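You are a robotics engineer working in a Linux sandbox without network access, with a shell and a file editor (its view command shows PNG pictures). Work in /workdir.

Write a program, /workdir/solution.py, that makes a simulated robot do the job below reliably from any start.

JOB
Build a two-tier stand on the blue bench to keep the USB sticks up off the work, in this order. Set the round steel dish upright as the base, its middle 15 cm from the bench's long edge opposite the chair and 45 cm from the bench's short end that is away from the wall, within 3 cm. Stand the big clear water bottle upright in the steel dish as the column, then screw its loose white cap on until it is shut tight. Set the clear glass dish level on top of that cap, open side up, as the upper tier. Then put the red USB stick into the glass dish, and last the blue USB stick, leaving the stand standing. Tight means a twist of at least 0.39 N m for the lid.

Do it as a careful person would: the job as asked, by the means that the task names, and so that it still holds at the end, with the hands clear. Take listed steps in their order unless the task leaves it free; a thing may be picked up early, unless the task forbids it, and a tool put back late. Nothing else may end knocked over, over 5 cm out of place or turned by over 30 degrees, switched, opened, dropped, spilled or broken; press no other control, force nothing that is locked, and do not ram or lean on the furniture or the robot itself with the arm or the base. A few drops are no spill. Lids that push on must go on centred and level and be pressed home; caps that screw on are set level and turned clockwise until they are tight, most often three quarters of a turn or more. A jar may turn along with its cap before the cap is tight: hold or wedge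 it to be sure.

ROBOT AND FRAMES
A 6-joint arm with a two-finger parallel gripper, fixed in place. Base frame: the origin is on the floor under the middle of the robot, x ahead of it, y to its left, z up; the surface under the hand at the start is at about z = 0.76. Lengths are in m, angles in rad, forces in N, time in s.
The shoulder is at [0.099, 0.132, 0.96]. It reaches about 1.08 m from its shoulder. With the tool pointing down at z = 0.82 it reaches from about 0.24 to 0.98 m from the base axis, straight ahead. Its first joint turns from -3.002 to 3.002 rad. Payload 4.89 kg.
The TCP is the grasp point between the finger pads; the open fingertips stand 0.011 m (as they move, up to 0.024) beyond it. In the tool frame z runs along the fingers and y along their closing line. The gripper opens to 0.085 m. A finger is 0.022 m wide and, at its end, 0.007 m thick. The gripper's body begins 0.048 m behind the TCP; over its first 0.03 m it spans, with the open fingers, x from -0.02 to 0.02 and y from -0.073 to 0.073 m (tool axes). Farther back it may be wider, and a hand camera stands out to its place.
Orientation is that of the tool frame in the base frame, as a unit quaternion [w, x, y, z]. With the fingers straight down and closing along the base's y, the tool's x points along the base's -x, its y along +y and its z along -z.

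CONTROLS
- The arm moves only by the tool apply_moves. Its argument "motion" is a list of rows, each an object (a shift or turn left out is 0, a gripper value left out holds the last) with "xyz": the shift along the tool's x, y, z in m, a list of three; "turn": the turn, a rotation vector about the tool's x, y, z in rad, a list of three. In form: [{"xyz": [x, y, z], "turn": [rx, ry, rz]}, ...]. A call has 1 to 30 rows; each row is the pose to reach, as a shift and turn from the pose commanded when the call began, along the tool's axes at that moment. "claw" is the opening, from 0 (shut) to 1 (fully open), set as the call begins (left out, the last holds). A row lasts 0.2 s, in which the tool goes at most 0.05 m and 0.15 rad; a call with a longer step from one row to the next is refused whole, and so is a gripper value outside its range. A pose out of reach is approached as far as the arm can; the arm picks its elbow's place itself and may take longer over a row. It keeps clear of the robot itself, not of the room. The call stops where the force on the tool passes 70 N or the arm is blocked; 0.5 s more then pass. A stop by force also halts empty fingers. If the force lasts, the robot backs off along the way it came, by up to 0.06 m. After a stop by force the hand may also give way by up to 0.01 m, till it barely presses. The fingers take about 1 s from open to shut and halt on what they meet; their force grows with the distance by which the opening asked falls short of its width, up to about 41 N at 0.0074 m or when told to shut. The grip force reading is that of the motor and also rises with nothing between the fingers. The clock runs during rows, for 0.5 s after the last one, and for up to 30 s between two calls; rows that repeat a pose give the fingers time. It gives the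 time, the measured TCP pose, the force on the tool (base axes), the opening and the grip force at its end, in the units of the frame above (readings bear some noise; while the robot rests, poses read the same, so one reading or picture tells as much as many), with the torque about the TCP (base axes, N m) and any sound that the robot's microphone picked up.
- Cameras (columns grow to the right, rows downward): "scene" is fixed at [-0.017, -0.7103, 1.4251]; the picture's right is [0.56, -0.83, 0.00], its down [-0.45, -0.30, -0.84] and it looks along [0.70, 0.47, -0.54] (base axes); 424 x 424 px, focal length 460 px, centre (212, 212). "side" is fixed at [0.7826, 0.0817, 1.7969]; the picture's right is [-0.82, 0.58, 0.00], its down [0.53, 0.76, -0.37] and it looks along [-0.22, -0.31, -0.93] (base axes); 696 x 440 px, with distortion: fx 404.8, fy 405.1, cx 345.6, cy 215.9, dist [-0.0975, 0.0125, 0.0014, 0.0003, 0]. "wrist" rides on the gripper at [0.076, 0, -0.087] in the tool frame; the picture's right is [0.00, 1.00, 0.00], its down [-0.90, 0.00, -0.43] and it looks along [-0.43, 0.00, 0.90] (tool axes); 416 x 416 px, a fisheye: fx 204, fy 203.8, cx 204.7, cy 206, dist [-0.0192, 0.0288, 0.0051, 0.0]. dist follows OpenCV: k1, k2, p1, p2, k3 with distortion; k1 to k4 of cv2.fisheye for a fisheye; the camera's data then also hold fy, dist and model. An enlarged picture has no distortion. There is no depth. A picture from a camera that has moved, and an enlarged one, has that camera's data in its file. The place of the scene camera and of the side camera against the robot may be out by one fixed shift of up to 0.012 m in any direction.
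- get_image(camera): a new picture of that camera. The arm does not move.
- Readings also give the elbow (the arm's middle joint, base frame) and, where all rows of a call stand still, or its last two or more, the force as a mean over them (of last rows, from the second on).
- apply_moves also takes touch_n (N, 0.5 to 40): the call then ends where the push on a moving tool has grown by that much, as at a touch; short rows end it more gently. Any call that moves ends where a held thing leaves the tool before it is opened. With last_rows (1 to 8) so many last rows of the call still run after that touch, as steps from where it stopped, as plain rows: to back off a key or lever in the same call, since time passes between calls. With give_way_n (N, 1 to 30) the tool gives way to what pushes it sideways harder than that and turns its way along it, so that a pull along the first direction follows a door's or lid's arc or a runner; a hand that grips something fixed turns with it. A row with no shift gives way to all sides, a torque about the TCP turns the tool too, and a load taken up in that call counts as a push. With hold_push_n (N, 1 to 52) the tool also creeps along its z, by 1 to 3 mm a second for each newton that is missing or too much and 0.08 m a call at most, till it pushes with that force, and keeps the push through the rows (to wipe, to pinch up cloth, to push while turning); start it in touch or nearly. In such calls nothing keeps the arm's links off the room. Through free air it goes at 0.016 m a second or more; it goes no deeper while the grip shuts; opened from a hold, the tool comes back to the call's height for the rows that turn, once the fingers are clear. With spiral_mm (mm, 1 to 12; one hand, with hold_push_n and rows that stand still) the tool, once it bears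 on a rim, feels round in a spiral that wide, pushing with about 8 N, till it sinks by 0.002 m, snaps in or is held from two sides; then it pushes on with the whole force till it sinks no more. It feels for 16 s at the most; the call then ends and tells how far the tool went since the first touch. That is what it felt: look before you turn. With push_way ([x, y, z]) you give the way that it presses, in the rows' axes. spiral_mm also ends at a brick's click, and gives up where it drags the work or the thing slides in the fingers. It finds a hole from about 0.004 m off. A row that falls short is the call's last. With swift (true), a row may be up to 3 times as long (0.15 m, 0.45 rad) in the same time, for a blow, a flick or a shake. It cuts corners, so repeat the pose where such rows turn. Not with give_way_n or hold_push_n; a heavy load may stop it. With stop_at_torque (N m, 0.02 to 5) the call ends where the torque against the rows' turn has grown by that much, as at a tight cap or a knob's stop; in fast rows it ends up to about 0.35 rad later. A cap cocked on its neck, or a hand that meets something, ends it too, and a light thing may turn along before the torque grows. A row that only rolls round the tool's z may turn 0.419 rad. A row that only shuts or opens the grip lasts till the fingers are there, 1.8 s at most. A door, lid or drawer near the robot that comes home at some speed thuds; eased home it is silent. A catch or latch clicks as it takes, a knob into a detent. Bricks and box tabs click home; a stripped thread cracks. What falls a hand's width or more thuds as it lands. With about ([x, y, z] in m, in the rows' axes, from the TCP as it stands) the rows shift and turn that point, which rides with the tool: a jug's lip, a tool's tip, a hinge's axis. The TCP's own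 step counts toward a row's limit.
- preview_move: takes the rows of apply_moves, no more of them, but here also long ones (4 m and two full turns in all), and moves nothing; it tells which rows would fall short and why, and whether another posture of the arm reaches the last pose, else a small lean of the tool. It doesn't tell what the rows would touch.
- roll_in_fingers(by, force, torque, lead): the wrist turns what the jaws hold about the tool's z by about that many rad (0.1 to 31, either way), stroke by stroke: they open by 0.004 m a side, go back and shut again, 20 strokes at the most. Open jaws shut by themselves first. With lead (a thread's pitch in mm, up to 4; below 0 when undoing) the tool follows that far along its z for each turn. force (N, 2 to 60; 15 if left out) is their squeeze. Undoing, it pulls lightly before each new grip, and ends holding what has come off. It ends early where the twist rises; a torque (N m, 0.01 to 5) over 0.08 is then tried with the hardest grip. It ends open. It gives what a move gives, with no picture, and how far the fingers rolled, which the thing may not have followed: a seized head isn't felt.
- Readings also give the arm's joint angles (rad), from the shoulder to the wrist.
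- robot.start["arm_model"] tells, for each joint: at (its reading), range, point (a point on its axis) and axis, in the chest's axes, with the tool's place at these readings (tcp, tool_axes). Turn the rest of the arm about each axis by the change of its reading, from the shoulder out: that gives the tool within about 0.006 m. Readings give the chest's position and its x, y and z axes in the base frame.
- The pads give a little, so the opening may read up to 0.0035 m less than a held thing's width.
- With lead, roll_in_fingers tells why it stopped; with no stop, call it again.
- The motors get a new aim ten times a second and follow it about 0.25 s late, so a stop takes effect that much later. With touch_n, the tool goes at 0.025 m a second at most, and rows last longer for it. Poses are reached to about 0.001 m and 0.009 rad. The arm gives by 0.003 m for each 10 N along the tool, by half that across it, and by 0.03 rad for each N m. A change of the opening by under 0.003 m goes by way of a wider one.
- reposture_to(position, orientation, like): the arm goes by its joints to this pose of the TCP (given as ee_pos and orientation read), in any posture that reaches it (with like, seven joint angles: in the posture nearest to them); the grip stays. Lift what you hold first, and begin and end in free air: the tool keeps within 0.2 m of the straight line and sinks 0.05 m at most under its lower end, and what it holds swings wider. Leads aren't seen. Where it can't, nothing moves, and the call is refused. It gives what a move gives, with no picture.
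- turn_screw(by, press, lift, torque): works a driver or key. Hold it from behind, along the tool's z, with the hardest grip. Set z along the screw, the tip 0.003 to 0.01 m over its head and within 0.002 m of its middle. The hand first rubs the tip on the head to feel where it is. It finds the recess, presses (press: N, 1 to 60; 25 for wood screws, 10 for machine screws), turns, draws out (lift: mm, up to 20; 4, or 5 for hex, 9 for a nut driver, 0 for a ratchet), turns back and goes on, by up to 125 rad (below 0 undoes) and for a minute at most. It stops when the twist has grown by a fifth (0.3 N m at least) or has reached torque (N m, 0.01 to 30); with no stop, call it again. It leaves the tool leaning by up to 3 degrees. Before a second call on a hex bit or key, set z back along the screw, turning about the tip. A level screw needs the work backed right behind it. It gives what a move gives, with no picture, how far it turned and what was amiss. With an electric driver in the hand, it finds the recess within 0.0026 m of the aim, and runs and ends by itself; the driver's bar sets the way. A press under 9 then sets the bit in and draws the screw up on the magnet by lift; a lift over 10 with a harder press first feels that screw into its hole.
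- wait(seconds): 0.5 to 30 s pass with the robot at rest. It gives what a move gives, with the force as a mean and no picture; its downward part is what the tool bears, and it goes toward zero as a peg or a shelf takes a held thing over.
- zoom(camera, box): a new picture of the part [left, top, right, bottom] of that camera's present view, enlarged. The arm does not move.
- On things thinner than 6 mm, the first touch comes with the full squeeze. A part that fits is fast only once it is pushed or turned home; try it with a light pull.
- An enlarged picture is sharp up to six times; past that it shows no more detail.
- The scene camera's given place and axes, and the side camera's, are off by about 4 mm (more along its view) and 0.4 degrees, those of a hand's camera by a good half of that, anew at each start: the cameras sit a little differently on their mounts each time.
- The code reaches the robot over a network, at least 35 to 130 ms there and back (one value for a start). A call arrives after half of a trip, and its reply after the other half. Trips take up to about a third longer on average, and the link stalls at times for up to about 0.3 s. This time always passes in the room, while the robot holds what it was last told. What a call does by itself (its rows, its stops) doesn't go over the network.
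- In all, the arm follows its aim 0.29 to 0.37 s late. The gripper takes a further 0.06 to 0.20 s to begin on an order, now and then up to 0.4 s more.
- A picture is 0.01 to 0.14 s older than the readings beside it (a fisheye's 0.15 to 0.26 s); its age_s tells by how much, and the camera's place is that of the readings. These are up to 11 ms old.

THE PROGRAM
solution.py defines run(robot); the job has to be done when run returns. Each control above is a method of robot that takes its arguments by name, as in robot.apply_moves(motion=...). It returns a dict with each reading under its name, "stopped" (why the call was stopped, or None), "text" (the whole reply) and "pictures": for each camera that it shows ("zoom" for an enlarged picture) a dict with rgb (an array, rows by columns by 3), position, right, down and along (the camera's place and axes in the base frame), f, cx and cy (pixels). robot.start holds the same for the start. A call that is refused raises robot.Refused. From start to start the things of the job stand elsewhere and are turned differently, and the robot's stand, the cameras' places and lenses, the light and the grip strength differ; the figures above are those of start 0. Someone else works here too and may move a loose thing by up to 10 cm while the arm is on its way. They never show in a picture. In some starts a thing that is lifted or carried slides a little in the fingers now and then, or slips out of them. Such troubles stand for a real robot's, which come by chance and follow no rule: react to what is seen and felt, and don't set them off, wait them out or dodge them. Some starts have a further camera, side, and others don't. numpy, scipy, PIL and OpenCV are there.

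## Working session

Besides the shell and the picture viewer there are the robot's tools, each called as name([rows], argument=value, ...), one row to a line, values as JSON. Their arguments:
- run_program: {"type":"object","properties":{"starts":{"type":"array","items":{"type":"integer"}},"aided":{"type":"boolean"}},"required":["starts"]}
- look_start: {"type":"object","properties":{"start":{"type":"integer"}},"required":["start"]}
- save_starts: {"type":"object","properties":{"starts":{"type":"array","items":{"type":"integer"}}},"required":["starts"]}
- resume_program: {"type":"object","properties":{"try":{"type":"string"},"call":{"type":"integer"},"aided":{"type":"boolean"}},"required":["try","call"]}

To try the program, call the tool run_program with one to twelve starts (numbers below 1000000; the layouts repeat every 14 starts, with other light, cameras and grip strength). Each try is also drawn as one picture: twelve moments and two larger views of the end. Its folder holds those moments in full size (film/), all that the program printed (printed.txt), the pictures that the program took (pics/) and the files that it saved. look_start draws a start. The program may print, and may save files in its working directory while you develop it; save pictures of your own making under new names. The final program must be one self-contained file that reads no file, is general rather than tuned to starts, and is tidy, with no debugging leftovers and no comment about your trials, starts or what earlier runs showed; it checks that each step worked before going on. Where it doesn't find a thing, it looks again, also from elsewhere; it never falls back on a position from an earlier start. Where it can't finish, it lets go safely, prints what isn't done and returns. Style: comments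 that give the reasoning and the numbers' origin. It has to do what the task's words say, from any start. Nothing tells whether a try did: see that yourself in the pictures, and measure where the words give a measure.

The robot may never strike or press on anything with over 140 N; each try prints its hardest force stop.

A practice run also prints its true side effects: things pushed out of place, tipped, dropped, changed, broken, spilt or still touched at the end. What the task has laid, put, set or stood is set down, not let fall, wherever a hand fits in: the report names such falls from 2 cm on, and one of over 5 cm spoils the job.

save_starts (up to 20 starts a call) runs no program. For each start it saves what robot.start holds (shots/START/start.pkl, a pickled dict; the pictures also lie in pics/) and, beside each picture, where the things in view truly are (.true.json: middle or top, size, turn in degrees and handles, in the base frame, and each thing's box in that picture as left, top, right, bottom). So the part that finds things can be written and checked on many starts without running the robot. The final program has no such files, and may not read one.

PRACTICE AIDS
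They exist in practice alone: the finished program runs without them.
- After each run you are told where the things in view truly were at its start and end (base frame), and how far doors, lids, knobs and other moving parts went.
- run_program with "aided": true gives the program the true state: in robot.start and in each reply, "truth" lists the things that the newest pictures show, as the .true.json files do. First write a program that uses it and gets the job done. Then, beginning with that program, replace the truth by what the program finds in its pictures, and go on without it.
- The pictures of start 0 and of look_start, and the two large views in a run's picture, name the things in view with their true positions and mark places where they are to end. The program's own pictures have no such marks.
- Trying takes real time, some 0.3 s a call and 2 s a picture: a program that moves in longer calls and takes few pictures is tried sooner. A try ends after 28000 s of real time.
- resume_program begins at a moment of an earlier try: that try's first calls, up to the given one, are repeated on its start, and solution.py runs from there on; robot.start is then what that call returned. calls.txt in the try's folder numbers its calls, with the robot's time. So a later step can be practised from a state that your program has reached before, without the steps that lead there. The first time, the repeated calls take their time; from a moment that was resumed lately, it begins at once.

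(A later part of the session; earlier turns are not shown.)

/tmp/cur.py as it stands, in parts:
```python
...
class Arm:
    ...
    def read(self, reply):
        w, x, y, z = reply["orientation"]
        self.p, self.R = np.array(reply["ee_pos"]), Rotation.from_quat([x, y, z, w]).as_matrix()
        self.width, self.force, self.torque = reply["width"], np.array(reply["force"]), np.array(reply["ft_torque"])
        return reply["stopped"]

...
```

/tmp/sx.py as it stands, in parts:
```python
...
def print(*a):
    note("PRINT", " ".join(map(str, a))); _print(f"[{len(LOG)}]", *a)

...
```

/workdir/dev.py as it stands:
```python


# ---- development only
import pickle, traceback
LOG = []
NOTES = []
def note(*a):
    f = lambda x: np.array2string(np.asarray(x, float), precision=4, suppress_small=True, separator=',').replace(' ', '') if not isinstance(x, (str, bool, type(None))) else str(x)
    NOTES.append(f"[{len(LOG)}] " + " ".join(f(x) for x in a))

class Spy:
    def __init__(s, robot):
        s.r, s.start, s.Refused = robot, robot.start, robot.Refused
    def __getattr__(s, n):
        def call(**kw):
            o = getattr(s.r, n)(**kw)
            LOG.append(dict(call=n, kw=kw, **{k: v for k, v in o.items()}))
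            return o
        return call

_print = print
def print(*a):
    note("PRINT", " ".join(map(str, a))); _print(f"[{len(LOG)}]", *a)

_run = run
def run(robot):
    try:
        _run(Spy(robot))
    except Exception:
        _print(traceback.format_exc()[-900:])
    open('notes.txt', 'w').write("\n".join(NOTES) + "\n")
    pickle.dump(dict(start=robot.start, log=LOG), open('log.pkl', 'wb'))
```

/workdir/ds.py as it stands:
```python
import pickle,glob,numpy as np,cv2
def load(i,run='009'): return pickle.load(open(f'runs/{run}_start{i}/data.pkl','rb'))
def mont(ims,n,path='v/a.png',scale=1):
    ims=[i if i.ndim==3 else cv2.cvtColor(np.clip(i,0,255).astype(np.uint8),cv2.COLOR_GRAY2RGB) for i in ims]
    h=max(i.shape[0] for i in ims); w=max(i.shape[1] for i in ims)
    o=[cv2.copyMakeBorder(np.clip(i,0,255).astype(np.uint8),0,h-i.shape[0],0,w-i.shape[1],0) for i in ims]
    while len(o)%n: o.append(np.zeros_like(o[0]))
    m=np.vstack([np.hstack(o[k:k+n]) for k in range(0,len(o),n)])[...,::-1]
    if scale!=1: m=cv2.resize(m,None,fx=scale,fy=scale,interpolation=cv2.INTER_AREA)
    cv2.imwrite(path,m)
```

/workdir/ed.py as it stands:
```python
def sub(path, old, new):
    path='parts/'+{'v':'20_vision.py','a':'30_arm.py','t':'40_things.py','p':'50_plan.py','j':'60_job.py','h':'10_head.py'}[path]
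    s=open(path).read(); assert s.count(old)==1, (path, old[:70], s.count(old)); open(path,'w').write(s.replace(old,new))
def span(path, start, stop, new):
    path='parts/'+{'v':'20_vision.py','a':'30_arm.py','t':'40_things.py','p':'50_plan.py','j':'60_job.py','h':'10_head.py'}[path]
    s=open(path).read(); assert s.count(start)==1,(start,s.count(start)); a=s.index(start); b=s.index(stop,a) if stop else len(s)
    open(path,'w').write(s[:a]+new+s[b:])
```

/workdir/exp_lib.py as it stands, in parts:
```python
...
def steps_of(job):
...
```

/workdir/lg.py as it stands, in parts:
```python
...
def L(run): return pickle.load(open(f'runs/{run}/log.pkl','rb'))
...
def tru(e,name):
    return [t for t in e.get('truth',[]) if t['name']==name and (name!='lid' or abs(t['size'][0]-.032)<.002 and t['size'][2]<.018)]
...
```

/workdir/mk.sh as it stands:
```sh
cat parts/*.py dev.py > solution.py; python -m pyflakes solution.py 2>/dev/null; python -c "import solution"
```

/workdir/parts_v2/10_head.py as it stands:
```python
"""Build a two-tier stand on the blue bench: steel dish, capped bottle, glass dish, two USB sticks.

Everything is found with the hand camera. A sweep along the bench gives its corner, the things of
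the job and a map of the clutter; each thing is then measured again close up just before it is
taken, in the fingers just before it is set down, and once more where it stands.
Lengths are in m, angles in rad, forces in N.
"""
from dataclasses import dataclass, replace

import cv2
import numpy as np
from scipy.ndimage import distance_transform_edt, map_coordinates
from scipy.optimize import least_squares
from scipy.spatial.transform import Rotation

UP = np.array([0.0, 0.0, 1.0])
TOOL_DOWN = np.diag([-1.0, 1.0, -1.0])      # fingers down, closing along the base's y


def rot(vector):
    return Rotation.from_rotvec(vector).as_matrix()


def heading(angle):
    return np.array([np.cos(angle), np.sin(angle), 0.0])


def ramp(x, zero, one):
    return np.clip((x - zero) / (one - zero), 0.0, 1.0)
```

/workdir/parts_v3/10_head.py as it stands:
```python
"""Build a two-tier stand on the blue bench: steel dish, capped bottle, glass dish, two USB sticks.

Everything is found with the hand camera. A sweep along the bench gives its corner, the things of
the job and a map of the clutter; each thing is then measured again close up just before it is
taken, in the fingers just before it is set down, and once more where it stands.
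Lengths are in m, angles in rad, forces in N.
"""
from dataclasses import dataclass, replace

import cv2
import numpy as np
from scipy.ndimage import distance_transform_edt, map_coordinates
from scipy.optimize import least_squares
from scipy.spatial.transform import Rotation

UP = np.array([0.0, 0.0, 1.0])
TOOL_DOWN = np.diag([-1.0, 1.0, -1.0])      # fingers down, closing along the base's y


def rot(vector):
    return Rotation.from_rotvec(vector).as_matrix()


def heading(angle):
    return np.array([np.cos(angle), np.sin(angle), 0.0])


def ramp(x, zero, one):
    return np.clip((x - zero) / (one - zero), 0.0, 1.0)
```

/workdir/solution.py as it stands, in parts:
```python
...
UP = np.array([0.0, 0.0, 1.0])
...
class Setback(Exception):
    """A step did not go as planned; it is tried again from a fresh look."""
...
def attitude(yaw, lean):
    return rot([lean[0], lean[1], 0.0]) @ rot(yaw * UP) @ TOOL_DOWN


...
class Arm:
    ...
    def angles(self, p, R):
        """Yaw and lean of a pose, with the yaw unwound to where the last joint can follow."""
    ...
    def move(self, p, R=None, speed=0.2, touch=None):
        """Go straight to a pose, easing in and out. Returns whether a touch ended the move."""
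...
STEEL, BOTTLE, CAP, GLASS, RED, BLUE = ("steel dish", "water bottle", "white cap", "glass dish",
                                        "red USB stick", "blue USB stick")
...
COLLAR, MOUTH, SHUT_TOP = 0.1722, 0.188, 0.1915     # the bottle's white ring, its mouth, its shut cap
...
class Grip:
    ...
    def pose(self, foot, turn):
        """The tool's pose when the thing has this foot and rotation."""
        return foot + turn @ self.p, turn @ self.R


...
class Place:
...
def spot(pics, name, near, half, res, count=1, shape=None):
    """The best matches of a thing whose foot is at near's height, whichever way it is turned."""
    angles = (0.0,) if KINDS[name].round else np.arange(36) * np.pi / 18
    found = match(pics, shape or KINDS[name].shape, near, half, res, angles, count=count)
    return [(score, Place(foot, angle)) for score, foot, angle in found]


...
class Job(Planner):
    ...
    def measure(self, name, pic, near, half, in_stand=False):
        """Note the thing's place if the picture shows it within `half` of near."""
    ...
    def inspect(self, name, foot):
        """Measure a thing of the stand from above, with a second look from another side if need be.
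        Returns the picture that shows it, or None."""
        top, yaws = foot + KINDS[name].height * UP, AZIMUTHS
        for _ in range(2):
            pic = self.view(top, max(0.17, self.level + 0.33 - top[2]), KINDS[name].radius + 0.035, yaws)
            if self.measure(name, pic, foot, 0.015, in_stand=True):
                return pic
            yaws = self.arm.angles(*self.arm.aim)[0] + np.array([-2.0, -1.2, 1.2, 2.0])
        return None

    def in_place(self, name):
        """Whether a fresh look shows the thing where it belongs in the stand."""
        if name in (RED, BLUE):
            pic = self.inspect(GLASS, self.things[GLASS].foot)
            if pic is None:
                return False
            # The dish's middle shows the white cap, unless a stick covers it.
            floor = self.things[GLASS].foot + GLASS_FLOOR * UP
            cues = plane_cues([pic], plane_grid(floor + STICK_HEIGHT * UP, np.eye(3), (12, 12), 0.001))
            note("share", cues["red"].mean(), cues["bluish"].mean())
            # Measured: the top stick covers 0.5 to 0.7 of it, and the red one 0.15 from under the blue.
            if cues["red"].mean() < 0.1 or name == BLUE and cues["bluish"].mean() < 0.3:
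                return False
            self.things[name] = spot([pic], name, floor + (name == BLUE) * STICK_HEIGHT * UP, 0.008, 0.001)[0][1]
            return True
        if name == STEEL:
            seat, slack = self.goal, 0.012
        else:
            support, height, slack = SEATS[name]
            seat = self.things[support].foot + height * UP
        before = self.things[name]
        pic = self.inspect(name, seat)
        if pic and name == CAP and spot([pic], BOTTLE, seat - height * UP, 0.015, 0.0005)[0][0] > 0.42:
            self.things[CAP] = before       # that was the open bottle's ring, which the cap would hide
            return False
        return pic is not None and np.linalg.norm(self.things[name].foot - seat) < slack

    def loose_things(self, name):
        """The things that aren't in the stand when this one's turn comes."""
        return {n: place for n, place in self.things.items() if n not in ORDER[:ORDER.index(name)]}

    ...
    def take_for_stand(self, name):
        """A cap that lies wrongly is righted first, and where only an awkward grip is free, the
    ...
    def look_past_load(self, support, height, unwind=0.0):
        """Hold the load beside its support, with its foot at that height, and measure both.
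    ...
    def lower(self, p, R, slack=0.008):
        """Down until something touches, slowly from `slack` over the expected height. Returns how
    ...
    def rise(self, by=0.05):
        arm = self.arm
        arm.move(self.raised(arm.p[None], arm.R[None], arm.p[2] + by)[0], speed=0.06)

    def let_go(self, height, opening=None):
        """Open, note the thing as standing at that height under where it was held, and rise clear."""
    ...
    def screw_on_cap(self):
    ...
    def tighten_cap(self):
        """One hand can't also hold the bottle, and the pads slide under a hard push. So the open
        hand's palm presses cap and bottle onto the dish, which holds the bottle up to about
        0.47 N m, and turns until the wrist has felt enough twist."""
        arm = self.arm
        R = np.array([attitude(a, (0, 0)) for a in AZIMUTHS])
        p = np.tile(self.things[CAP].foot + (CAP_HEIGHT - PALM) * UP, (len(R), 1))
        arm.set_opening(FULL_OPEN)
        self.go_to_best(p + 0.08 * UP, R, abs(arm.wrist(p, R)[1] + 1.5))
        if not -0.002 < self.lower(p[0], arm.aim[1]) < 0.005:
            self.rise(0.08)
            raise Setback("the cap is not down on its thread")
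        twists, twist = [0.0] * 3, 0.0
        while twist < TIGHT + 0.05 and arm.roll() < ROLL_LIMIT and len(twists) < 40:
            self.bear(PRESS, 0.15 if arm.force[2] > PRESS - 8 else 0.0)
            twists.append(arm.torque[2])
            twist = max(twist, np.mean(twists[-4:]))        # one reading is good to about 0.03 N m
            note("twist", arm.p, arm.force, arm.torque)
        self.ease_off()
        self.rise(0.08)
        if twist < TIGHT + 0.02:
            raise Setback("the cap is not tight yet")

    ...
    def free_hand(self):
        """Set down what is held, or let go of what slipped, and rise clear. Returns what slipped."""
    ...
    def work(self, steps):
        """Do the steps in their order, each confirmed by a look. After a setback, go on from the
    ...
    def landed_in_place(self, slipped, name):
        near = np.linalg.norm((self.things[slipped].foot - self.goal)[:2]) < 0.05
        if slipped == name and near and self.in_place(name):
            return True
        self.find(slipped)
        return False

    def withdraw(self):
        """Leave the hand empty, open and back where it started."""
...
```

```bash
cd /workdir && cat > t17.py <<'EOF'
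import sys,numpy as np
from lg import L,tru
for run in sys.argv[1:]:
    N=open(f'runs/{run}/notes.txt').read().splitlines(); D=L(run)['log']
    K=lambda w:[int(l[1:l.index(']')]) for l in N if w in l]
    print(run)
    for k in range(K('screwed')[-1]-1,K('STEP set the glass')[0]+1):
        e=D[k-1]; l=tru(e,'lid'); b=tru(e,'distilled water bottle'); s=tru(e,'steel parts dish')
        if l and b and 'force' in e: print('  ',k,'Fz',e['force'][2],'Mz',e['ft_torque'][2],'lid-bottle',(l[0]['yaw']-b[0]['yaw'])%360,'bottle',b[0]['yaw'],'dish',s[0]['yaw'] if s else None,'lid z',l[0]['centre'][2],(e.get('stopped') or '')[:40])
EOF
python t17.py 029_start42 029_start55
```

```text
029_start42
   151 Fz 0.6 Mz 0.01 lid-bottle 126.0 bottle -6.0 dish -83.0 lid z 0.95 stopped in row 18: the force on the tool
   152 Fz 1.2 Mz -0.04 lid-bottle 239.0 bottle -27.0 dish -83.0 lid z 0.948 stopped in row 26: the torque grew by th
   153 Fz -0.4 Mz -0.01 lid-bottle 240.0 bottle -27.0 dish -83.0 lid z 0.948 
   154 Fz 0.2 Mz -0.03 lid-bottle 240.0 bottle -27.0 dish -83.0 lid z 0.948 
   155 Fz -0.2 Mz 0.04 lid-bottle 240.0 bottle -27.0 dish -83.0 lid z 0.948 
   156 Fz 0.2 Mz 0.03 lid-bottle 240.0 bottle -27.0 dish -83.0 lid z 0.948 
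   158 Fz 0.3 Mz -0.04 lid-bottle 240.0 bottle -27.0 dish -83.0 lid z 0.948 
   159 Fz 0.6 Mz 0.0 lid-bottle 240.0 bottle -27.0 dish -83.0 lid z 0.948 
   160 Fz 0.8 Mz -0.01 lid-bottle 240.0 bottle -27.0 dish -83.0 lid z 0.948 
   161 Fz -0.1 Mz 0.02 lid-bottle 240.0 bottle -27.0 dish -83.0 lid z 0.948 
   162 Fz 0.7 Mz 0.01 lid-bottle 240.0 bottle -27.0 dish -83.0 lid z 0.948 stopped in row 12: the force on the tool
   163 Fz 16.8 Mz 0.01 lid-bottle 240.0 bottle -27.0 dish -83.0 lid z 0.947 
   164 Fz 30.9 Mz -0.03 lid-bottle 240.0 bottle -27.0 dish -83.0 lid z 0.947 
   165 Fz 45.0 Mz 0.0 lid-bottle 240.0 bottle -27.0 dish -83.0 lid z 0.947 
   166 Fz 63.2 Mz 0.0 lid-bottle 240.0 bottle -27.0 dish -83.0 lid z 0.947 
   167 Fz 66.0 Mz 0.34 lid-bottle 232.0 bottle -27.0 dish -84.0 lid z 0.947 
   168 Fz 64.5 Mz 0.44 lid-bottle 228.0 bottle -31.0 dish -84.0 lid z 0.947 
   169 Fz 64.7 Mz 0.45 lid-bottle 228.0 bottle -39.0 dish -84.0 lid z 0.947 
   170 Fz 64.4 Mz 0.46 lid-bottle 227.0 bottle -47.0 dish -85.0 lid z 0.947 
   171 Fz 65.7 Mz 0.5 lid-bottle 227.0 bottle -55.0 dish -85.0 lid z 0.947 
   172 Fz 35.0 Mz 0.17 lid-bottle 228.0 bottle -56.0 dish -85.0 lid z 0.947 
   173 Fz 5.4 Mz 0.04 lid-bottle 227.0 bottle -56.0 dish -85.0 lid z 0.947 
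   174 Fz 2.9 Mz 0.01 lid-bottle 227.0 bottle -56.0 dish -85.0 lid z 0.948 
   175 Fz -0.2 Mz 0.0 lid-bottle 227.0 bottle -56.0 dish -85.0 lid z 0.947 
   176 Fz 0.2 Mz -0.04 lid-bottle 227.0 bottle -56.0 dish -85.0 lid z 0.947 
   177 Fz -0.7 Mz 0.02 lid-bottle 227.0 bottle -56.0 dish -85.0 lid z 0.947 
   178 Fz 0.4 Mz 0.0 lid-bottle 227.0 bottle -56.0 dish -85.0 lid z 0.947 
029_start55
   175 Fz -0.6 Mz -0.03 lid-bottle 181.0 bottle 29.0 dish 98.0 lid z 0.95 stopped in row 17: the force on the tool
   176 Fz 0.9 Mz -0.02 lid-bottle 295.0 bottle 11.0 dish 98.0 lid z 0.948 stopped in row 26: the torque grew by th
   177 Fz -0.5 Mz 0.0 lid-bottle 295.0 bottle 11.0 dish 98.0 lid z 0.948 
   178 Fz -0.3 Mz 0.04 lid-bottle 295.0 bottle 11.0 dish 98.0 lid z 0.948 
   179 Fz -0.4 Mz 0.03 lid-bottle 295.0 bottle 11.0 dish 98.0 lid z 0.948 
   180 Fz 1.1 Mz 0.03 lid-bottle 295.0 bottle 11.0 dish 98.0 lid z 0.948 
   182 Fz -0.4 Mz 0.01 lid-bottle 295.0 bottle 11.0 dish 98.0 lid z 0.948 
   183 Fz 0.3 Mz -0.01 lid-bottle 295.0 bottle 11.0 dish 98.0 lid z 0.948 
   184 Fz 0.1 Mz -0.02 lid-bottle 295.0 bottle 11.0 dish 98.0 lid z 0.948 
   185 Fz -0.2 Mz -0.05 lid-bottle 295.0 bottle 11.0 dish 98.0 lid z 0.948 
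   186 Fz 0.5 Mz 0.0 lid-bottle 295.0 bottle 11.0 dish 98.0 lid z 0.948 stopped in row 12: the force on the tool
   187 Fz 15.8 Mz 0.02 lid-bottle 295.0 bottle 11.0 dish 98.0 lid z 0.947 
   188 Fz 30.4 Mz 0.03 lid-bottle 295.0 bottle 11.0 dish 98.0 lid z 0.947 
   189 Fz 44.8 Mz -0.01 lid-bottle 295.0 bottle 11.0 dish 98.0 lid z 0.947 
   190 Fz 60.3 Mz 0.01 lid-bottle 295.0 bottle 11.0 dish 98.0 lid z 0.947 
   191 Fz 64.1 Mz 0.34 lid-bottle 287.0 bottle 11.0 dish 97.0 lid z 0.947 
   192 Fz 65.2 Mz 0.46 lid-bottle 283.0 bottle 7.0 dish 97.0 lid z 0.947 
   193 Fz 63.8 Mz 0.48 lid-bottle 282.0 bottle 0.0 dish 97.0 lid z 0.947 
   194 Fz 66.1 Mz 0.47 lid-bottle 283.0 bottle -9.0 dish 96.0 lid z 0.947 
   195 Fz 65.9 Mz 0.41 lid-bottle 282.0 bottle -17.0 dish 96.0 lid z 0.947 
   196 Fz 38.4 Mz 0.19 lid-bottle 282.0 bottle -17.0 dish 96.0 lid z 0.947 
   197 Fz 9.0 Mz 0.04 lid-bottle 283.0 bottle -18.0 dish 96.0 lid z 0.948 
   198 Fz 4.1 Mz 0.03 lid-bottle 283.0 bottle -18.0 dish 96.0 lid z 0.948 
   199 Fz 0.0 Mz 0.02 lid-bottle 283.0 bottle -18.0 dish 96.0 lid z 0.947 
   200 Fz -0.5 Mz -0.04 lid-bottle 283.0 bottle -18.0 dish 96.0 lid z 0.947 
   201 Fz 0.3 Mz -0.01 lid-bottle 283.0 bottle -18.0 dish 96.0 lid z 0.947 
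   202 Fz 0.5 Mz 0.0 lid-bottle 283.0 bottle -18.0 dish 96.0 lid z 0.947 
```

```bash
cd /workdir && sh mk.sh; python -c "import solution"
```

```text
(no output)
```

run_program(starts=[56,57,58,59,60,61,62,63,64,65,66,67], aided=true)

```text
start 56: the program ran to its end; ended at 454 s after 261 calls; force stops 0; side effects: none; picture: runs/030_start56/film.png
truly, at the start (base frame, m): steel parts dish middle [0.713, -0.139, 0.768], turned -83.0 degrees; bare bench strip top [0.69, -0.6, 0.76], turned 90.0 degrees; distilled water bottle middle [0.764, 0.024, 0.854], turned -66.0 degrees; glass dish middle [0.616, -0.594, 0.775], turned -82.0 degrees; lid middle [0.67, 0.17, 0.768], turned 90.0 degrees; usb stick middle [0.682, 0.089, 0.764], turned -91.0 degrees; usb stick middle [0.79, -0.262, 0.764], turned 78.0 degrees; lid middle [0.87, -0.335, 0.878], turned 100.0 degrees
truly, at the end (base frame, m): steel parts dish middle [0.71, -0.099, 0.768], turned -85.0 degrees; bare bench strip top [0.69, -0.6, 0.76], turned 90.0 degrees; distilled water bottle middle [0.711, -0.099, 0.858], turned -50.0 degrees; glass dish middle [0.713, -0.1, 0.97], turned -67.0 degrees; lid middle [0.711, -0.099, 0.947], turned 179.0 degrees; usb stick middle [0.714, -0.101, 0.964], turned -14.0 degrees; usb stick middle [0.714, -0.1, 0.973], turned 89.0 degrees; lid middle [0.87, -0.335, 0.878], turned 100.0 degrees
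truly, parts that move: soldering station dial turns from 0 (shut) to 240 (open) degrees: 0 at the start, 0 to 0 on the way, 0 at the end; battery test button slides from 0 (shut) to 2 (open) mm: -0 at the start, -0 to -0 on the way, -0 at the end; straight tweezers leg turns from 0 (shut) to 2 (open) degrees: -0 at the start, -0 to -0 on the way, -0 at the end
[176] set the glass dish on the cap: the glass dish is no longer where it was
[261] The stand is built.

start 57: the program ran to its end; ended at 459 s after 253 calls; force stops 0; side effects: none; picture: runs/030_start57/film.png
truly, at the start (base frame, m): steel parts dish middle [0.736, -0.241, 0.768], turned -86.0 degrees; bare bench strip top [0.74, -0.65, 0.76], turned 90.0 degrees; distilled water bottle middle [0.765, -0.048, 0.854], turned -165.0 degrees; glass dish middle [0.658, -0.651, 0.775], turned 55.0 degrees; lid middle [0.72, 0.12, 0.768], turned 90.0 degrees; usb stick middle [0.653, 0.148, 0.764], turned 92.0 degrees; usb stick middle [0.768, -0.375, 0.764], turned 162.0 degrees
truly, at the end (base frame, m): steel parts dish middle [0.758, -0.147, 0.768], turned -73.0 degrees; bare bench strip top [0.74, -0.65, 0.76], turned 90.0 degrees; distilled water bottle middle [0.76, -0.149, 0.858], turned 169.0 degrees; glass dish middle [0.76, -0.149, 0.97], turned 40.0 degrees; lid middle [0.76, -0.149, 0.947], turned -76.0 degrees; usb stick middle [0.76, -0.149, 0.964], turned 166.0 degrees; usb stick middle [0.76, -0.149, 0.973], turned 86.0 degrees
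truly, parts that move: soldering station dial turns from 0 (shut) to 240 (open) degrees: 0 at the start, 0 to 0 on the way, 0 at the end; battery test button slides from 0 (shut) to 2 (open) mm: -0 at the start, -0 to -0 on the way, -0 at the end; soldering station power switch turns from -12 (shut) to 12 (open) degrees: -12 at the start, -12 to -12 on the way, -12 at the end; straight tweezers leg turns from 0 (shut) to 2 (open) degrees: -0 at the start, -0 to -0 on the way, -0 at the end
[253] The stand is built.

start 58: the program ran to its end; ended at 451 s after 267 calls; force stops 0; side effects: none; picture: runs/030_start58/film.png
truly, at the start (base frame, m): steel parts dish middle [0.754, -0.15, 0.768], turned -166.0 degrees; bare bench strip top [0.74, -0.55, 0.76], turned 90.0 degrees; distilled water bottle middle [0.732, 0.083, 0.854], turned 102.0 degrees; glass dish middle [0.753, -0.595, 0.775], turned -179.0 degrees; lid middle [0.72, 0.22, 0.768], turned 90.0 degrees; usb stick middle [0.631, -0.007, 0.764], turned -42.0 degrees; usb stick middle [0.801, -0.281, 0.764], turned 57.0 degrees
truly, at the end (base frame, m): steel parts dish middle [0.758, -0.046, 0.768], turned -153.0 degrees; bare bench strip top [0.74, -0.55, 0.76], turned 90.0 degrees; distilled water bottle middle [0.758, -0.047, 0.858], turned 70.0 degrees; glass dish middle [0.76, -0.045, 0.97], turned -149.0 degrees; lid middle [0.758, -0.047, 0.947], turned -80.0 degrees; usb stick middle [0.76, -0.045, 0.964], turned -16.0 degrees; usb stick middle [0.761, -0.045, 0.973], turned 92.0 degrees
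truly, parts that move: soldering station dial turns from 0 (shut) to 240 (open) degrees: 0 at the start, 0 to 0 on the way, 0 at the end; battery test button slides from 0 (shut) to 2 (open) mm: -0 at the start, -0 to -0 on the way, -0 at the end; soldering station power switch turns from -12 (shut) to 12 (open) degrees: -12 at the start, -12 to -12 on the way, -12 at the end; straight tweezers leg turns from 0 (shut) to 2 (open) degrees: -0 at the start, -0 to -0 on the way, -0 at the end
[267] The stand is built.

start 59: the program ran to its end; ended at 474 s after 275 calls; force stops 0; side effects: none; picture: runs/030_start59/film.png
truly, at the start (base frame, m): steel parts dish middle [0.881, -0.128, 0.768], turned -165.0 degrees; bare bench strip top [0.79, -0.6, 0.76], turned 90.0 degrees; distilled water bottle middle [0.871, 0.114, 0.854], turned -161.0 degrees; glass dish middle [0.811, -0.583, 0.775], turned 172.0 degrees; lid middle [0.77, 0.17, 0.768], turned 90.0 degrees; usb stick middle [0.719, -0.108, 0.764], turned 70.0 degrees; usb stick middle [0.896, -0.255, 0.764], turned 85.0 degrees
truly, at the end (base frame, m): steel parts dish middle [0.81, -0.098, 0.768], turned -169.0 degrees; bare bench strip top [0.79, -0.6, 0.76], turned 90.0 degrees; distilled water bottle middle [0.811, -0.1, 0.858], turned -146.0 degrees; glass dish middle [0.811, -0.099, 0.97], turned -173.0 degrees; lid middle [0.811, -0.1, 0.947], turned -93.0 degrees; usb stick middle [0.811, -0.099, 0.964], turned 166.0 degrees; usb stick middle [0.812, -0.099, 0.973], turned 86.0 degrees
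truly, parts that move: battery test button slides from 0 (shut) to 2 (open) mm: -0 at the start, -0 to -0 on the way, -0 at the end; soldering station power switch turns from -12 (shut) to 12 (open) degrees: -12 at the start, -12 to -12 on the way, -12 at the end; soldering station dial turns from 0 (shut) to 240 (open) degrees: 0 at the start, 0 to 0 on the way, 0 at the end; straight tweezers leg turns from 0 (shut) to 2 (open) degrees: -0 at the start, -0 to -0 on the way, -0 at the end
[275] The stand is built.

start 60: the program ran to its end; ended at 455 s after 264 calls; force stops 0; side effects: none; picture: runs/030_start60/film.png
truly, at the start (base frame, m): steel parts dish middle [0.742, -0.086, 0.768], turned 48.0 degrees; bare bench strip top [0.79, -0.6, 0.76], turned 90.0 degrees; distilled water bottle middle [0.693, 0.098, 0.854], turned -71.0 degrees; glass dish middle [0.823, -0.626, 0.775], turned -104.0 degrees; lid middle [0.77, 0.17, 0.768], turned 90.0 degrees; usb stick middle [0.691, 0.246, 0.764], turned 82.0 degrees; usb stick middle [0.829, -0.342, 0.764], turned -9.0 degrees
truly, at the end (base frame, m): steel parts dish middle [0.808, -0.097, 0.768], turned 49.0 degrees; bare bench strip top [0.79, -0.6, 0.76], turned 90.0 degrees; distilled water bottle middle [0.809, -0.099, 0.858], turned -59.0 degrees; glass dish middle [0.809, -0.1, 0.97], turned -90.0 degrees; lid middle [0.809, -0.099, 0.947], turned -81.0 degrees; usb stick middle [0.81, -0.101, 0.964], turned 45.0 degrees; usb stick middle [0.81, -0.099, 0.973], turned 124.0 degrees
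truly, parts that move: soldering station dial turns from 0 (shut) to 240 (open) degrees: 0 at the start, 0 to 0 on the way, 0 at the end; battery test button slides from 0 (shut) to 2 (open) mm: -0 at the start, -0 to -0 on the way, -0 at the end; soldering station power switch turns from -12 (shut) to 12 (open) degrees: -12 at the start, -12 to -12 on the way, -12 at the end; straight tweezers leg turns from 0 (shut) to 2 (open) degrees: -0 at the start, -0 to -0 on the way, -0 at the end
[264] The stand is built.

start 61: the program ran to its end; ended at 505 s after 280 calls; force stops 0; side effects: none; picture: runs/030_start61/film.png
truly, at the start (base frame, m): steel parts dish middle [0.693, -0.499, 0.768], turned 177.0 degrees; bare bench strip top [0.79, -0.65, 0.76], turned 90.0 degrees; distilled water bottle middle [0.872, -0.032, 0.854], turned 166.0 degrees; glass dish middle [0.785, -0.637, 0.775], turned 81.0 degrees; lid middle [0.77, 0.12, 0.768], turned 90.0 degrees; usb stick middle [0.744, -0.031, 0.764], turned 79.0 degrees; usb stick middle [0.883, -0.174, 0.764], turned 96.0 degrees
truly, at the end (base frame, m): steel parts dish middle [0.81, -0.147, 0.768], turned -170.0 degrees; bare bench strip top [0.79, -0.65, 0.76], turned 90.0 degrees; distilled water bottle middle [0.808, -0.147, 0.858], turned 99.0 degrees; glass dish middle [0.808, -0.147, 0.97], turned 97.0 degrees; lid middle [0.808, -0.147, 0.947], turned -86.0 degrees; usb stick middle [0.807, -0.148, 0.964], turned 141.0 degrees; usb stick middle [0.809, -0.146, 0.973], turned 41.0 degrees
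truly, parts that move: battery test button slides from 0 (shut) to 2 (open) mm: -0 at the start, -0 to -0 on the way, -0 at the end; soldering station dial turns from 0 (shut) to 240 (open) degrees: 0 at the start, 0 to 0 on the way, 0 at the end; soldering station power switch turns from -12 (shut) to 12 (open) degrees: -12 at the start, -12 to -12 on the way, -12 at the end; straight tweezers leg turns from 0 (shut) to 2 (open) degrees: -0 at the start, -0 to -0 on the way, -0 at the end
[280] The stand is built.

start 62: the program ran to its end; ended at 441 s after 256 calls; force stops 0; side effects: none; picture: runs/030_start62/film.png
truly, at the start (base frame, m): steel parts dish middle [0.697, -0.175, 0.768], turned 111.0 degrees; bare bench strip top [0.74, -0.55, 0.76], turned 90.0 degrees; distilled water bottle middle [0.84, 0.08, 0.854], turned 17.0 degrees; glass dish middle [0.678, -0.388, 0.775], turned -20.0 degrees; lid middle [0.72, 0.22, 0.768], turned 90.0 degrees; usb stick middle [0.764, 0.206, 0.764], turned 78.0 degrees; usb stick middle [0.853, -0.187, 0.764], turned 1.0 degrees
truly, at the end (base frame, m): steel parts dish middle [0.759, -0.044, 0.768], turned 125.0 degrees; bare bench strip top [0.74, -0.55, 0.76], turned 90.0 degrees; distilled water bottle middle [0.76, -0.047, 0.858], turned -18.0 degrees; glass dish middle [0.76, -0.047, 0.97], turned -36.0 degrees; lid middle [0.76, -0.047, 0.947], turned -68.0 degrees; usb stick middle [0.76, -0.047, 0.964], turned 31.0 degrees; usb stick middle [0.76, -0.048, 0.973], turned -48.0 degrees
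truly, parts that move: soldering station dial turns from 0 (shut) to 240 (open) degrees: 0 at the start, 0 to 0 on the way, 0 at the end; battery test button slides from 0 (shut) to 2 (open) mm: -0 at the start, -0 to -0 on the way, -0 at the end; soldering station power switch turns from -12 (shut) to 12 (open) degrees: -12 at the start, -12 to -12 on the way, -12 at the end; straight tweezers leg turns from 0 (shut) to 2 (open) degrees: -0 at the start, -0 to -0 on the way, -0 at the end
[256] The stand is built.

start 63: the program ran to its end; ended at 509 s after 280 calls; force stops 0; side effects: none; picture: runs/030_start63/film.png
truly, at the start (base frame, m): steel parts dish middle [0.642, -0.335, 0.768], turned 1.0 degrees; bare bench strip top [0.74, -0.6, 0.76], turned 90.0 degrees; distilled water bottle middle [0.711, 0.013, 0.854], turned 8.0 degrees; glass dish middle [0.71, -0.458, 0.775], turned -92.0 degrees; lid middle [0.72, 0.17, 0.768], turned 90.0 degrees; usb stick middle [0.636, 0.039, 0.764], turned -72.0 degrees; usb stick middle [0.748, -0.199, 0.764], turned -129.0 degrees
truly, at the end (base frame, m): steel parts dish middle [0.759, -0.097, 0.768], turned 13.0 degrees; bare bench strip top [0.74, -0.6, 0.76], turned 90.0 degrees; distilled water bottle middle [0.761, -0.099, 0.858], turned -52.0 degrees; glass dish middle [0.762, -0.099, 0.97], turned -122.0 degrees; lid middle [0.761, -0.099, 0.947], turned -93.0 degrees; usb stick middle [0.763, -0.099, 0.964], turned -45.0 degrees; usb stick middle [0.762, -0.099, 0.973], turned -142.0 degrees
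truly, parts that move: soldering station dial turns from 0 (shut) to 240 (open) degrees: 0 at the start, 0 to 0 on the way, 0 at the end; battery test button slides from 0 (shut) to 2 (open) mm: -0 at the start, -0 to -0 on the way, -0 at the end; soldering station power switch turns from -12 (shut) to 12 (open) degrees: -12 at the start, -12 to -12 on the way, -12 at the end; straight tweezers leg turns from 0 (shut) to 2 (open) degrees: -0 at the start, -0 to -0 on the way, -0 at the end
[280] The stand is built.

start 64: the program ran to its end; ended at 473 s after 268 calls; force stops 0; side effects: none; picture: runs/030_start64/film.png
truly, at the start (base frame, m): steel parts dish middle [0.792, -0.121, 0.768], turned -123.0 degrees; bare bench strip top [0.74, -0.6, 0.76], turned 90.0 degrees; distilled water bottle middle [0.824, 0.012, 0.854], turned 72.0 degrees; glass dish middle [0.688, -0.343, 0.775], turned 16.0 degrees; lid middle [0.72, 0.17, 0.768], turned 90.0 degrees; usb stick middle [0.69, 0.24, 0.764], turned 104.0 degrees; usb stick middle [0.849, -0.409, 0.764], turned -61.0 degrees
truly, at the end (base frame, m): steel parts dish middle [0.76, -0.099, 0.768], turned -124.0 degrees; bare bench strip top [0.74, -0.6, 0.76], turned 90.0 degrees; distilled water bottle middle [0.761, -0.1, 0.858], turned 33.0 degrees; glass dish middle [0.762, -0.102, 0.97], turned 15.0 degrees; lid middle [0.761, -0.1, 0.947], turned -12.0 degrees; usb stick middle [0.762, -0.102, 0.964], turned 172.0 degrees; usb stick middle [0.763, -0.102, 0.973], turned -89.0 degrees
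truly, parts that move: soldering station dial turns from 0 (shut) to 240 (open) degrees: 0 at the start, 0 to 0 on the way, 0 at the end; battery test button slides from 0 (shut) to 2 (open) mm: -0 at the start, -0 to -0 on the way, -0 at the end; soldering station power switch turns from -12 (shut) to 12 (open) degrees: -12 at the start, -12 to -12 on the way, -12 at the end; straight tweezers leg turns from 0 (shut) to 2 (open) degrees: -0 at the start, -0 to -0 on the way, -0 at the end
[182] set the glass dish on the cap: the glass dish is no longer where it was
[268] The stand is built.

start 65: the program ran to its end; ended at 529 s after 292 calls; force stops 0; side effects: none; picture: runs/030_start65/film.png
truly, at the start (base frame, m): steel parts dish middle [0.669, -0.365, 0.768], turned 6.0 degrees; bare bench strip top [0.74, -0.6, 0.76], turned 90.0 degrees; distilled water bottle middle [0.738, 0.011, 0.854], turned -123.0 degrees; glass dish middle [0.814, -0.645, 0.775], turned 175.0 degrees; lid middle [0.72, 0.17, 0.768], turned 90.0 degrees; usb stick middle [0.648, -0.1, 0.764], turned -72.0 degrees; usb stick middle [0.688, -0.127, 0.764], turned 92.0 degrees
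truly, at the end (base frame, m): steel parts dish middle [0.76, -0.097, 0.768], turned 35.0 degrees; bare bench strip top [0.74, -0.6, 0.76], turned 90.0 degrees; distilled water bottle middle [0.762, -0.1, 0.858], turned -87.0 degrees; glass dish middle [0.762, -0.098, 0.97], turned 175.0 degrees; lid middle [0.762, -0.1, 0.947], turned -88.0 degrees; usb stick middle [0.762, -0.099, 0.964], turned -27.0 degrees; usb stick middle [0.762, -0.099, 0.973], turned 52.0 degrees
truly, parts that move: soldering station dial turns from 0 (shut) to 240 (open) degrees: 0 at the start, 0 to 0 on the way, 0 at the end; battery test button slides from 0 (shut) to 2 (open) mm: -0 at the start, -0 to -0 on the way, -0 at the end; soldering station power switch turns from -12 (shut) to 12 (open) degrees: -12 at the start, -12 to -12 on the way, -12 at the end; straight tweezers leg turns from 0 (shut) to 2 (open) degrees: -0 at the start, -0 to -0 on the way, -0 at the end
[292] The stand is built.

start 66: the program ran to its end; ended at 499 s after 277 calls; force stops 0; side effects: none; picture: runs/030_start66/film.png
truly, at the start (base frame, m): steel parts dish middle [0.607, -0.27, 0.768], turned -117.0 degrees; bare bench strip top [0.69, -0.6, 0.76], turned 90.0 degrees; distilled water bottle middle [0.784, 0.223, 0.854], turned 46.0 degrees; glass dish middle [0.697, -0.54, 0.775], turned 48.0 degrees; lid middle [0.67, 0.17, 0.768], turned 90.0 degrees; usb stick middle [0.715, 0.133, 0.764], turned -91.0 degrees; usb stick middle [0.755, -0.357, 0.764], turned 144.0 degrees
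truly, at the end (base frame, m): steel parts dish middle [0.713, -0.101, 0.768], turned -107.0 degrees; bare bench strip top [0.69, -0.6, 0.76], turned 90.0 degrees; distilled water bottle middle [0.714, -0.103, 0.858], turned 17.0 degrees; glass dish middle [0.715, -0.103, 0.97], turned 34.0 degrees; lid middle [0.714, -0.103, 0.947], turned -63.0 degrees; usb stick middle [0.715, -0.104, 0.964], turned -15.0 degrees; usb stick middle [0.716, -0.103, 0.973], turned 90.0 degrees
truly, parts that move: soldering station dial turns from 0 (shut) to 240 (open) degrees: 0 at the start, 0 to 0 on the way, 0 at the end; soldering station power switch turns from -12 (shut) to 12 (open) degrees: -12 at the start, -12 to -12 on the way, -12 at the end; battery test button slides from 0 (shut) to 2 (open) mm: -0 at the start, -0 to -0 on the way, -0 at the end; straight tweezers leg turns from 0 (shut) to 2 (open) degrees: -0 at the start, -0 to -0 on the way, -0 at the end
[277] The stand is built.

start 67: the program ran to its end; ended at 509 s after 283 calls; force stops 0; side effects: none; picture: runs/030_start67/film.png
truly, at the start (base frame, m): steel parts dish middle [0.751, -0.337, 0.768], turned 85.0 degrees; bare bench strip top [0.74, -0.65, 0.76], turned 90.0 degrees; distilled water bottle middle [0.823, 0.126, 0.854], turned 138.0 degrees; glass dish middle [0.85, -0.534, 0.775], turned 4.0 degrees; lid middle [0.72, 0.12, 0.768], turned 90.0 degrees; usb stick middle [0.66, 0.111, 0.764], turned -66.0 degrees; usb stick middle [0.734, -0.236, 0.764], turned -172.0 degrees
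truly, at the end (base frame, m): steel parts dish middle [0.76, -0.149, 0.768], turned 83.0 degrees; bare bench strip top [0.74, -0.65, 0.76], turned 90.0 degrees; distilled water bottle middle [0.762, -0.152, 0.858], turned 138.0 degrees; glass dish middle [0.763, -0.152, 0.97], turned -6.0 degrees; lid middle [0.762, -0.152, 0.947], turned -90.0 degrees; usb stick middle [0.763, -0.152, 0.964], turned -30.0 degrees; usb stick middle [0.762, -0.152, 0.973], turned -132.0 degrees
truly, parts that move: soldering station dial turns from 0 (shut) to 240 (open) degrees: 0 at the start, 0 to 0 on the way, 0 at the end; battery test button slides from 0 (shut) to 2 (open) mm: -0 at the start, -0 to -0 on the way, -0 at the end; soldering station power switch turns from -12 (shut) to 12 (open) degrees: -12 at the start, -12 to -12 on the way, -12 at the end; straight tweezers leg turns from 0 (shut) to 2 (open) degrees: -0 at the start, -0 to -0 on the way, -0 at the end
[283] The stand is built.
```

```bash
cd /workdir && cat mkx.sh exp_lib.py exp_drop.py; cat evf.sh; for r in 028 029 030; do sh evf.sh $r 2>&1 | cut -c1-200 | head -40; done
```

```text
# sh mkx.sh state.pkl exp.py
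cat parts/*.py dev.py exp_lib.py > solution.py
python -c "
import zlib,base64;print('BLOB=',base64.b64encode(zlib.compress(open('$1','rb').read())))" >> solution.py
cat $2 >> solution.py

class Replay:
    class Refused(Exception): pass
        d = pickle.load(open(path, 'rb')); s.start, s.log, s.k = d['start'], d['log'], 0
    def __getattr__(s, n):
        def call(**kw):
            e = s.log[s.k]; s.k += 1
            assert e['call'] == n, (s.k, e['call'], n)
            return e
        return call

def steps_of(job):
    return [("find the things", job.survey, None),
            ("set the steel dish as the base", job.set_base, STEEL),
            ("stand the bottle in it", job.stand_bottle, BOTTLE),
            ("screw the cap on", job.screw_on_cap, CAP),
            ("tighten the cap", job.tighten_cap, CAP),
            ("set the glass dish on the cap", job.set_tier, GLASS),
            ("put the red stick in", lambda: job.put_in_stick(RED), RED),
            ("put the blue stick in", lambda: job.put_in_stick(BLUE), BLUE)]

def save_state(run, n, out):
    J = Job(Replay(f'/workdir/runs/{run}/log.pkl')); J.work(steps_of(J)[:n])
    r = J.arm.robot; J.arm.robot = None
    st = dict(camera_error=J.arm.camera_error, level=J.level, bench=vars(J.bench), goal=J.goal, field=J.clutter.field,
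              things={k: vars(v) for k, v in J.things.items()}, leads={k: [vars(x) for x in v] for k, v in J.leads.items()}, home=J.home)
    pickle.dump(st, open(out, 'wb')); _print('calls', r.k)

def load_state(robot, blob):
    import base64, zlib
    st = pickle.loads(zlib.decompress(base64.b64decode(blob)))
    J = Job(robot); J.arm.camera_error = st['camera_error']; J.level = st['level']; J.bench = Bench(**st['bench']); J.goal = st['goal']
    J.clutter = Clutter.__new__(Clutter); J.clutter.bench = J.bench; J.clutter.field = st['field']; J.home = st['home']
    J.things = {k: Place(**v) for k, v in st['things'].items()}; J.leads = {k: [Place(**x) for x in v] for k, v in st['leads'].items()}
    return J

def _run(robot):
    J = Job(robot); arm = J.arm
    J.work(steps_of(J)[:1])
    rng = np.random.default_rng(int(abs(J.goal[0]) * 1e6))
    TN = {RED: 'usb stick', BLUE: 'usb stick', CAP: 'lid', GLASS: 'glass dish'}
    for name in PLAN:
        for attempt in range(4):
            try:
                J.take_for_stand(name); break
            except Setback as s:
                print('SETBACK', name, s); J.free_hand()
        else:
            print('GAVE UP', name); continue
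        spot_ = J.free_place(J.goal)
        spot_ = J.bench.point(0.15, J.bench.coordinates(spot_)[1])
        p, R = J.placing(spot_, UPRIGHT, J.things)
        J.travel(p + 0.24 * UP, R)
        lean = rng.normal(size=2) * (0.6 if name in (RED, BLUE) else 0.1)
        arm.move(arm.p, rot([*np.clip(lean, -.7, .7), 0]) @ R)
        held = J.load[1]; J.load = None; arm.held_width = None
        d = arm.R.T @ J.bench.axes[:, 1] * 0.02 * rng.choice([-1, 1])
        arm.opening = min(FULL_OPEN, held.width + 0.012)
        arm.rows([{'xyz': (d * k).tolist()} for k in (1, 2, 3)], claw=arm.opening / FULL_OPEN)
        arm.move(arm.p, R)
        J.things[name] = Place(np.r_[arm.p[:2], J.level])
        arm.wide_picture()
        t = [x for x in LOG[-1].get('truth', []) if x['name'] == TN[name] and x['centre'][2] < 0.8]
        t = min(t, key=lambda x: np.linalg.norm(np.array(x['centre'][:2]) - arm.p[:2])) if t else None
        print('DROP', name, t and (t['centre'], t['tilt'], round(float(np.linalg.norm(np.array(t['centre'][:2]) - arm.p[:2])), 3)))
        J.find(name)
python ev.py $1 | grep -v "released usb\|slide lid \[.*-[78]\.\|slide distil.*z0.858" | cut -c1-190
028_start32
   196 slide lid [-2.7 -0.2 -9.2] tilt 0->0 z0.947
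028_start33
028_start34
028_start35
   153 slide lid [ 0.5  0.7 -1.7] tilt 0->0 z0.81
   230 slide usb0 [-0.   0.4  2.5] tilt 0->1 z0.787
028_start36
028_start37
   229 slide lid [-3.1 -0.3 -6.9] tilt 0->0 z0.947
028_start38
   96 released steel  [ 0.668 -0.226  0.785]->[ 0.67  -0.222  0.768] tilt 0 yaw -102.0->-101.0 hand [ 0.66 -0.19  0.81] d 0.05 since 95 stopped in row 7: the held thing left the too
   134 slide distil [ 1.  -0.6  2.4] tilt 0->0 z0.898
   269 slide usb1 [ 0.4 -0.3  2. ] tilt 0->1 z1.024
028_start39
   144 slide distil [ 0.8 -0.4  2.7] tilt 0->0 z0.897
   169 released lid [ 0.714 -0.002  0.783]->[ 0.73  -0.005  0.768] tilt 0 yaw 90.0->103.0 hand [ 0.71 -0.03  0.86] d 0.08 since 168 stopped in row 9: the held thing left the too
028_start40
028_start41
028_start44
028_start45
029_start42
029_start43
029_start46
   89 slide steel  [1.2 0.5 4.8] tilt 2->3 z0.774
   225 slide usb0 [0.5 0.3 3. ] tilt 1->2 z1.031
029_start47
   104 MOVED steel  [ 0.693 -0.499  0.768]->[ 0.702 -0.5    0.769] tilt 0 yaw 177.0->177.0 hand [ 0.65 -0.52  0.84] d 0.08 since 102 
   105 MOVED steel  [ 0.702 -0.5    0.769]->[ 0.764 -0.511  0.768] tilt 0 yaw 177.0->166.0 hand [ 0.65 -0.52  0.79] d 0.06 since 104 
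029_start48
029_start49
029_start50
029_start51
029_start52
   137 released lid [0.67  0.17  0.783]->[0.698 0.066 0.768] tilt 0 yaw 90.0->86.0 hand [0.7  0.05 0.83] d 0.13 since 136 
029_start53
   100 MOVED steel  [ 0.751 -0.337  0.768]->[ 0.746 -0.399  0.768] tilt 0 yaw 85.0->85.0 hand [ 0.76 -0.29  0.84] d 0.08 since 98 
   101 MOVED steel  [ 0.746 -0.399  0.768]->[ 0.744 -0.412  0.768] tilt 0 yaw 85.0->86.0 hand [ 0.76 -0.29  0.79] d 0.11 since 100 
029_start54
   127 slide distil [1.3 0.7 5.2] tilt 0->0 z0.895
   194 MOVED glass  [ 0.8   -0.589  0.775]->[ 0.808 -0.538  0.775] tilt 0 yaw -34.0->-34.0 hand [ 0.8  -0.59  0.85] d 0.08 since 192 
   222 slide lid [-1.4  0.3 -9. ] tilt 0->0 z0.947
029_start55
030_start56
   174 MOVED glass  [ 0.616 -0.594  0.775]->[ 0.617 -0.626  0.775] tilt 0 yaw -82.0->-82.0 hand [ 0.62 -0.59  0.85] d 0.08 since 172 
   175 MOVED glass  [ 0.617 -0.626  0.775]->[ 0.618 -0.65   0.775] tilt 0 yaw -82.0->-82.0 hand [ 0.62 -0.59  0.85] d 0.08 since 174 
   201 slide lid [-1.3 -1.6 -9.1] tilt 0->0 z0.947
030_start57
030_start58
030_start59
030_start60
   200 slide lid [-2.1  1.9 -5.8] tilt 0->0 z0.947
030_start61
030_start62
030_start63
030_start64
   180 MOVED glass  [ 0.688 -0.343  0.775]->[ 0.706 -0.441  0.775] tilt 0 yaw 16.0->15.0 hand [ 0.69 -0.34  0.85] d 0.08 since 178 
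030_start65
030_start66
030_start67
   124 slide distil [ 0.2 -0.   4. ] tilt 0->0 z0.879
   211 slide glass  [ 1.9 -1.  -0.7] tilt 0->1 z0.995
   239 slide usb0 [-0.3 -0.7  1.9] tilt 0->1 z1.023
   274 slide usb1 [-0.5 -0.1  1.9] tilt 0->24 z1.035
```

```bash
cd /workdir && python - <<'EOF'
from ed import *
sub('j','''            if self.measure(name, pic, foot, 0.015, in_stand=True):
                return pic
''','''            # The open bottle's ring would pass for the cap, which hides the ring when it is there.
            uncapped = name == CAP and spot([pic], BOTTLE, self.things[BOTTLE].foot, 0.015, 0.0005)[0][0] > 0.42
            if not uncapped and self.measure(name, pic, foot, 0.015, in_stand=True):
                return pic
''')
span('j','''        before = self.things[name]
        pic = self.inspect(name, seat)''','    def loose_things','''        return self.inspect(name, seat) is not None and np.linalg.norm(self.things[name].foot - seat) < slack

''')
sub('j','''        if not -0.002 < self.lower(p[0], arm.aim[1]) < 0.005:
            self.rise(0.08)
            raise Setback("the cap is not down on its thread")
''','''        high = self.lower(p[0], arm.aim[1])
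        if not -0.002 < high < 0.005:                       # a cap that slipped may be perched on the mouth
            self.rise(0.08)
            self.things[CAP] = Place(self.things[CAP].foot + high * UP)
            self.screw_on_cap()
            raise Setback("the cap was not down on its thread")
''')
EOF
cat > exp_perch.py <<'EOF'

def _run(robot):
    J = Job(robot); arm = J.arm
    steps = steps_of(J)
    J.work(steps[:3])
    for _ in range(3):
        try:
            J.take_for_stand(CAP)
            foot = J.look_past_load(BOTTLE, J.things[BOTTLE].foot[2] + MOUTH + 0.02, unwind=0.3); break
        except Setback as s:
            print('exp', s); J.free_hand()
    off = 0.002 + 0.03 * (J.goal[0] - 0.71)
    turn = attitude(arm.angles(*arm.aim)[0], (0, 0)) @ J.load[1].R.T
    p, R = J.load[1].pose(foot + MOUTH * UP + [off, 0, 0], turn)
    arm.move(np.r_[p[:2], arm.p[2]], R, 0.06); arm.move(p + 0.004 * UP, R, 0.02)
    J.let_go(J.level)
    print('landed', J.landed_in_place(CAP, CAP))
    orig = J.screw_on_cap
    first = [True]
    def nothing():
        if first.pop() if first else False: return
        orig()
    s = list(steps[2:6]); s[0] = (s[0][0], lambda: None, None); s[1] = (s[1][0], nothing, CAP)
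    print('left', [x[0] for x in J.work(s)])
    J.withdraw()
EOF
cat parts/*.py dev.py exp_lib.py exp_perch.py > solution.py; python -c "import solution"
```

```text
(no output)
```

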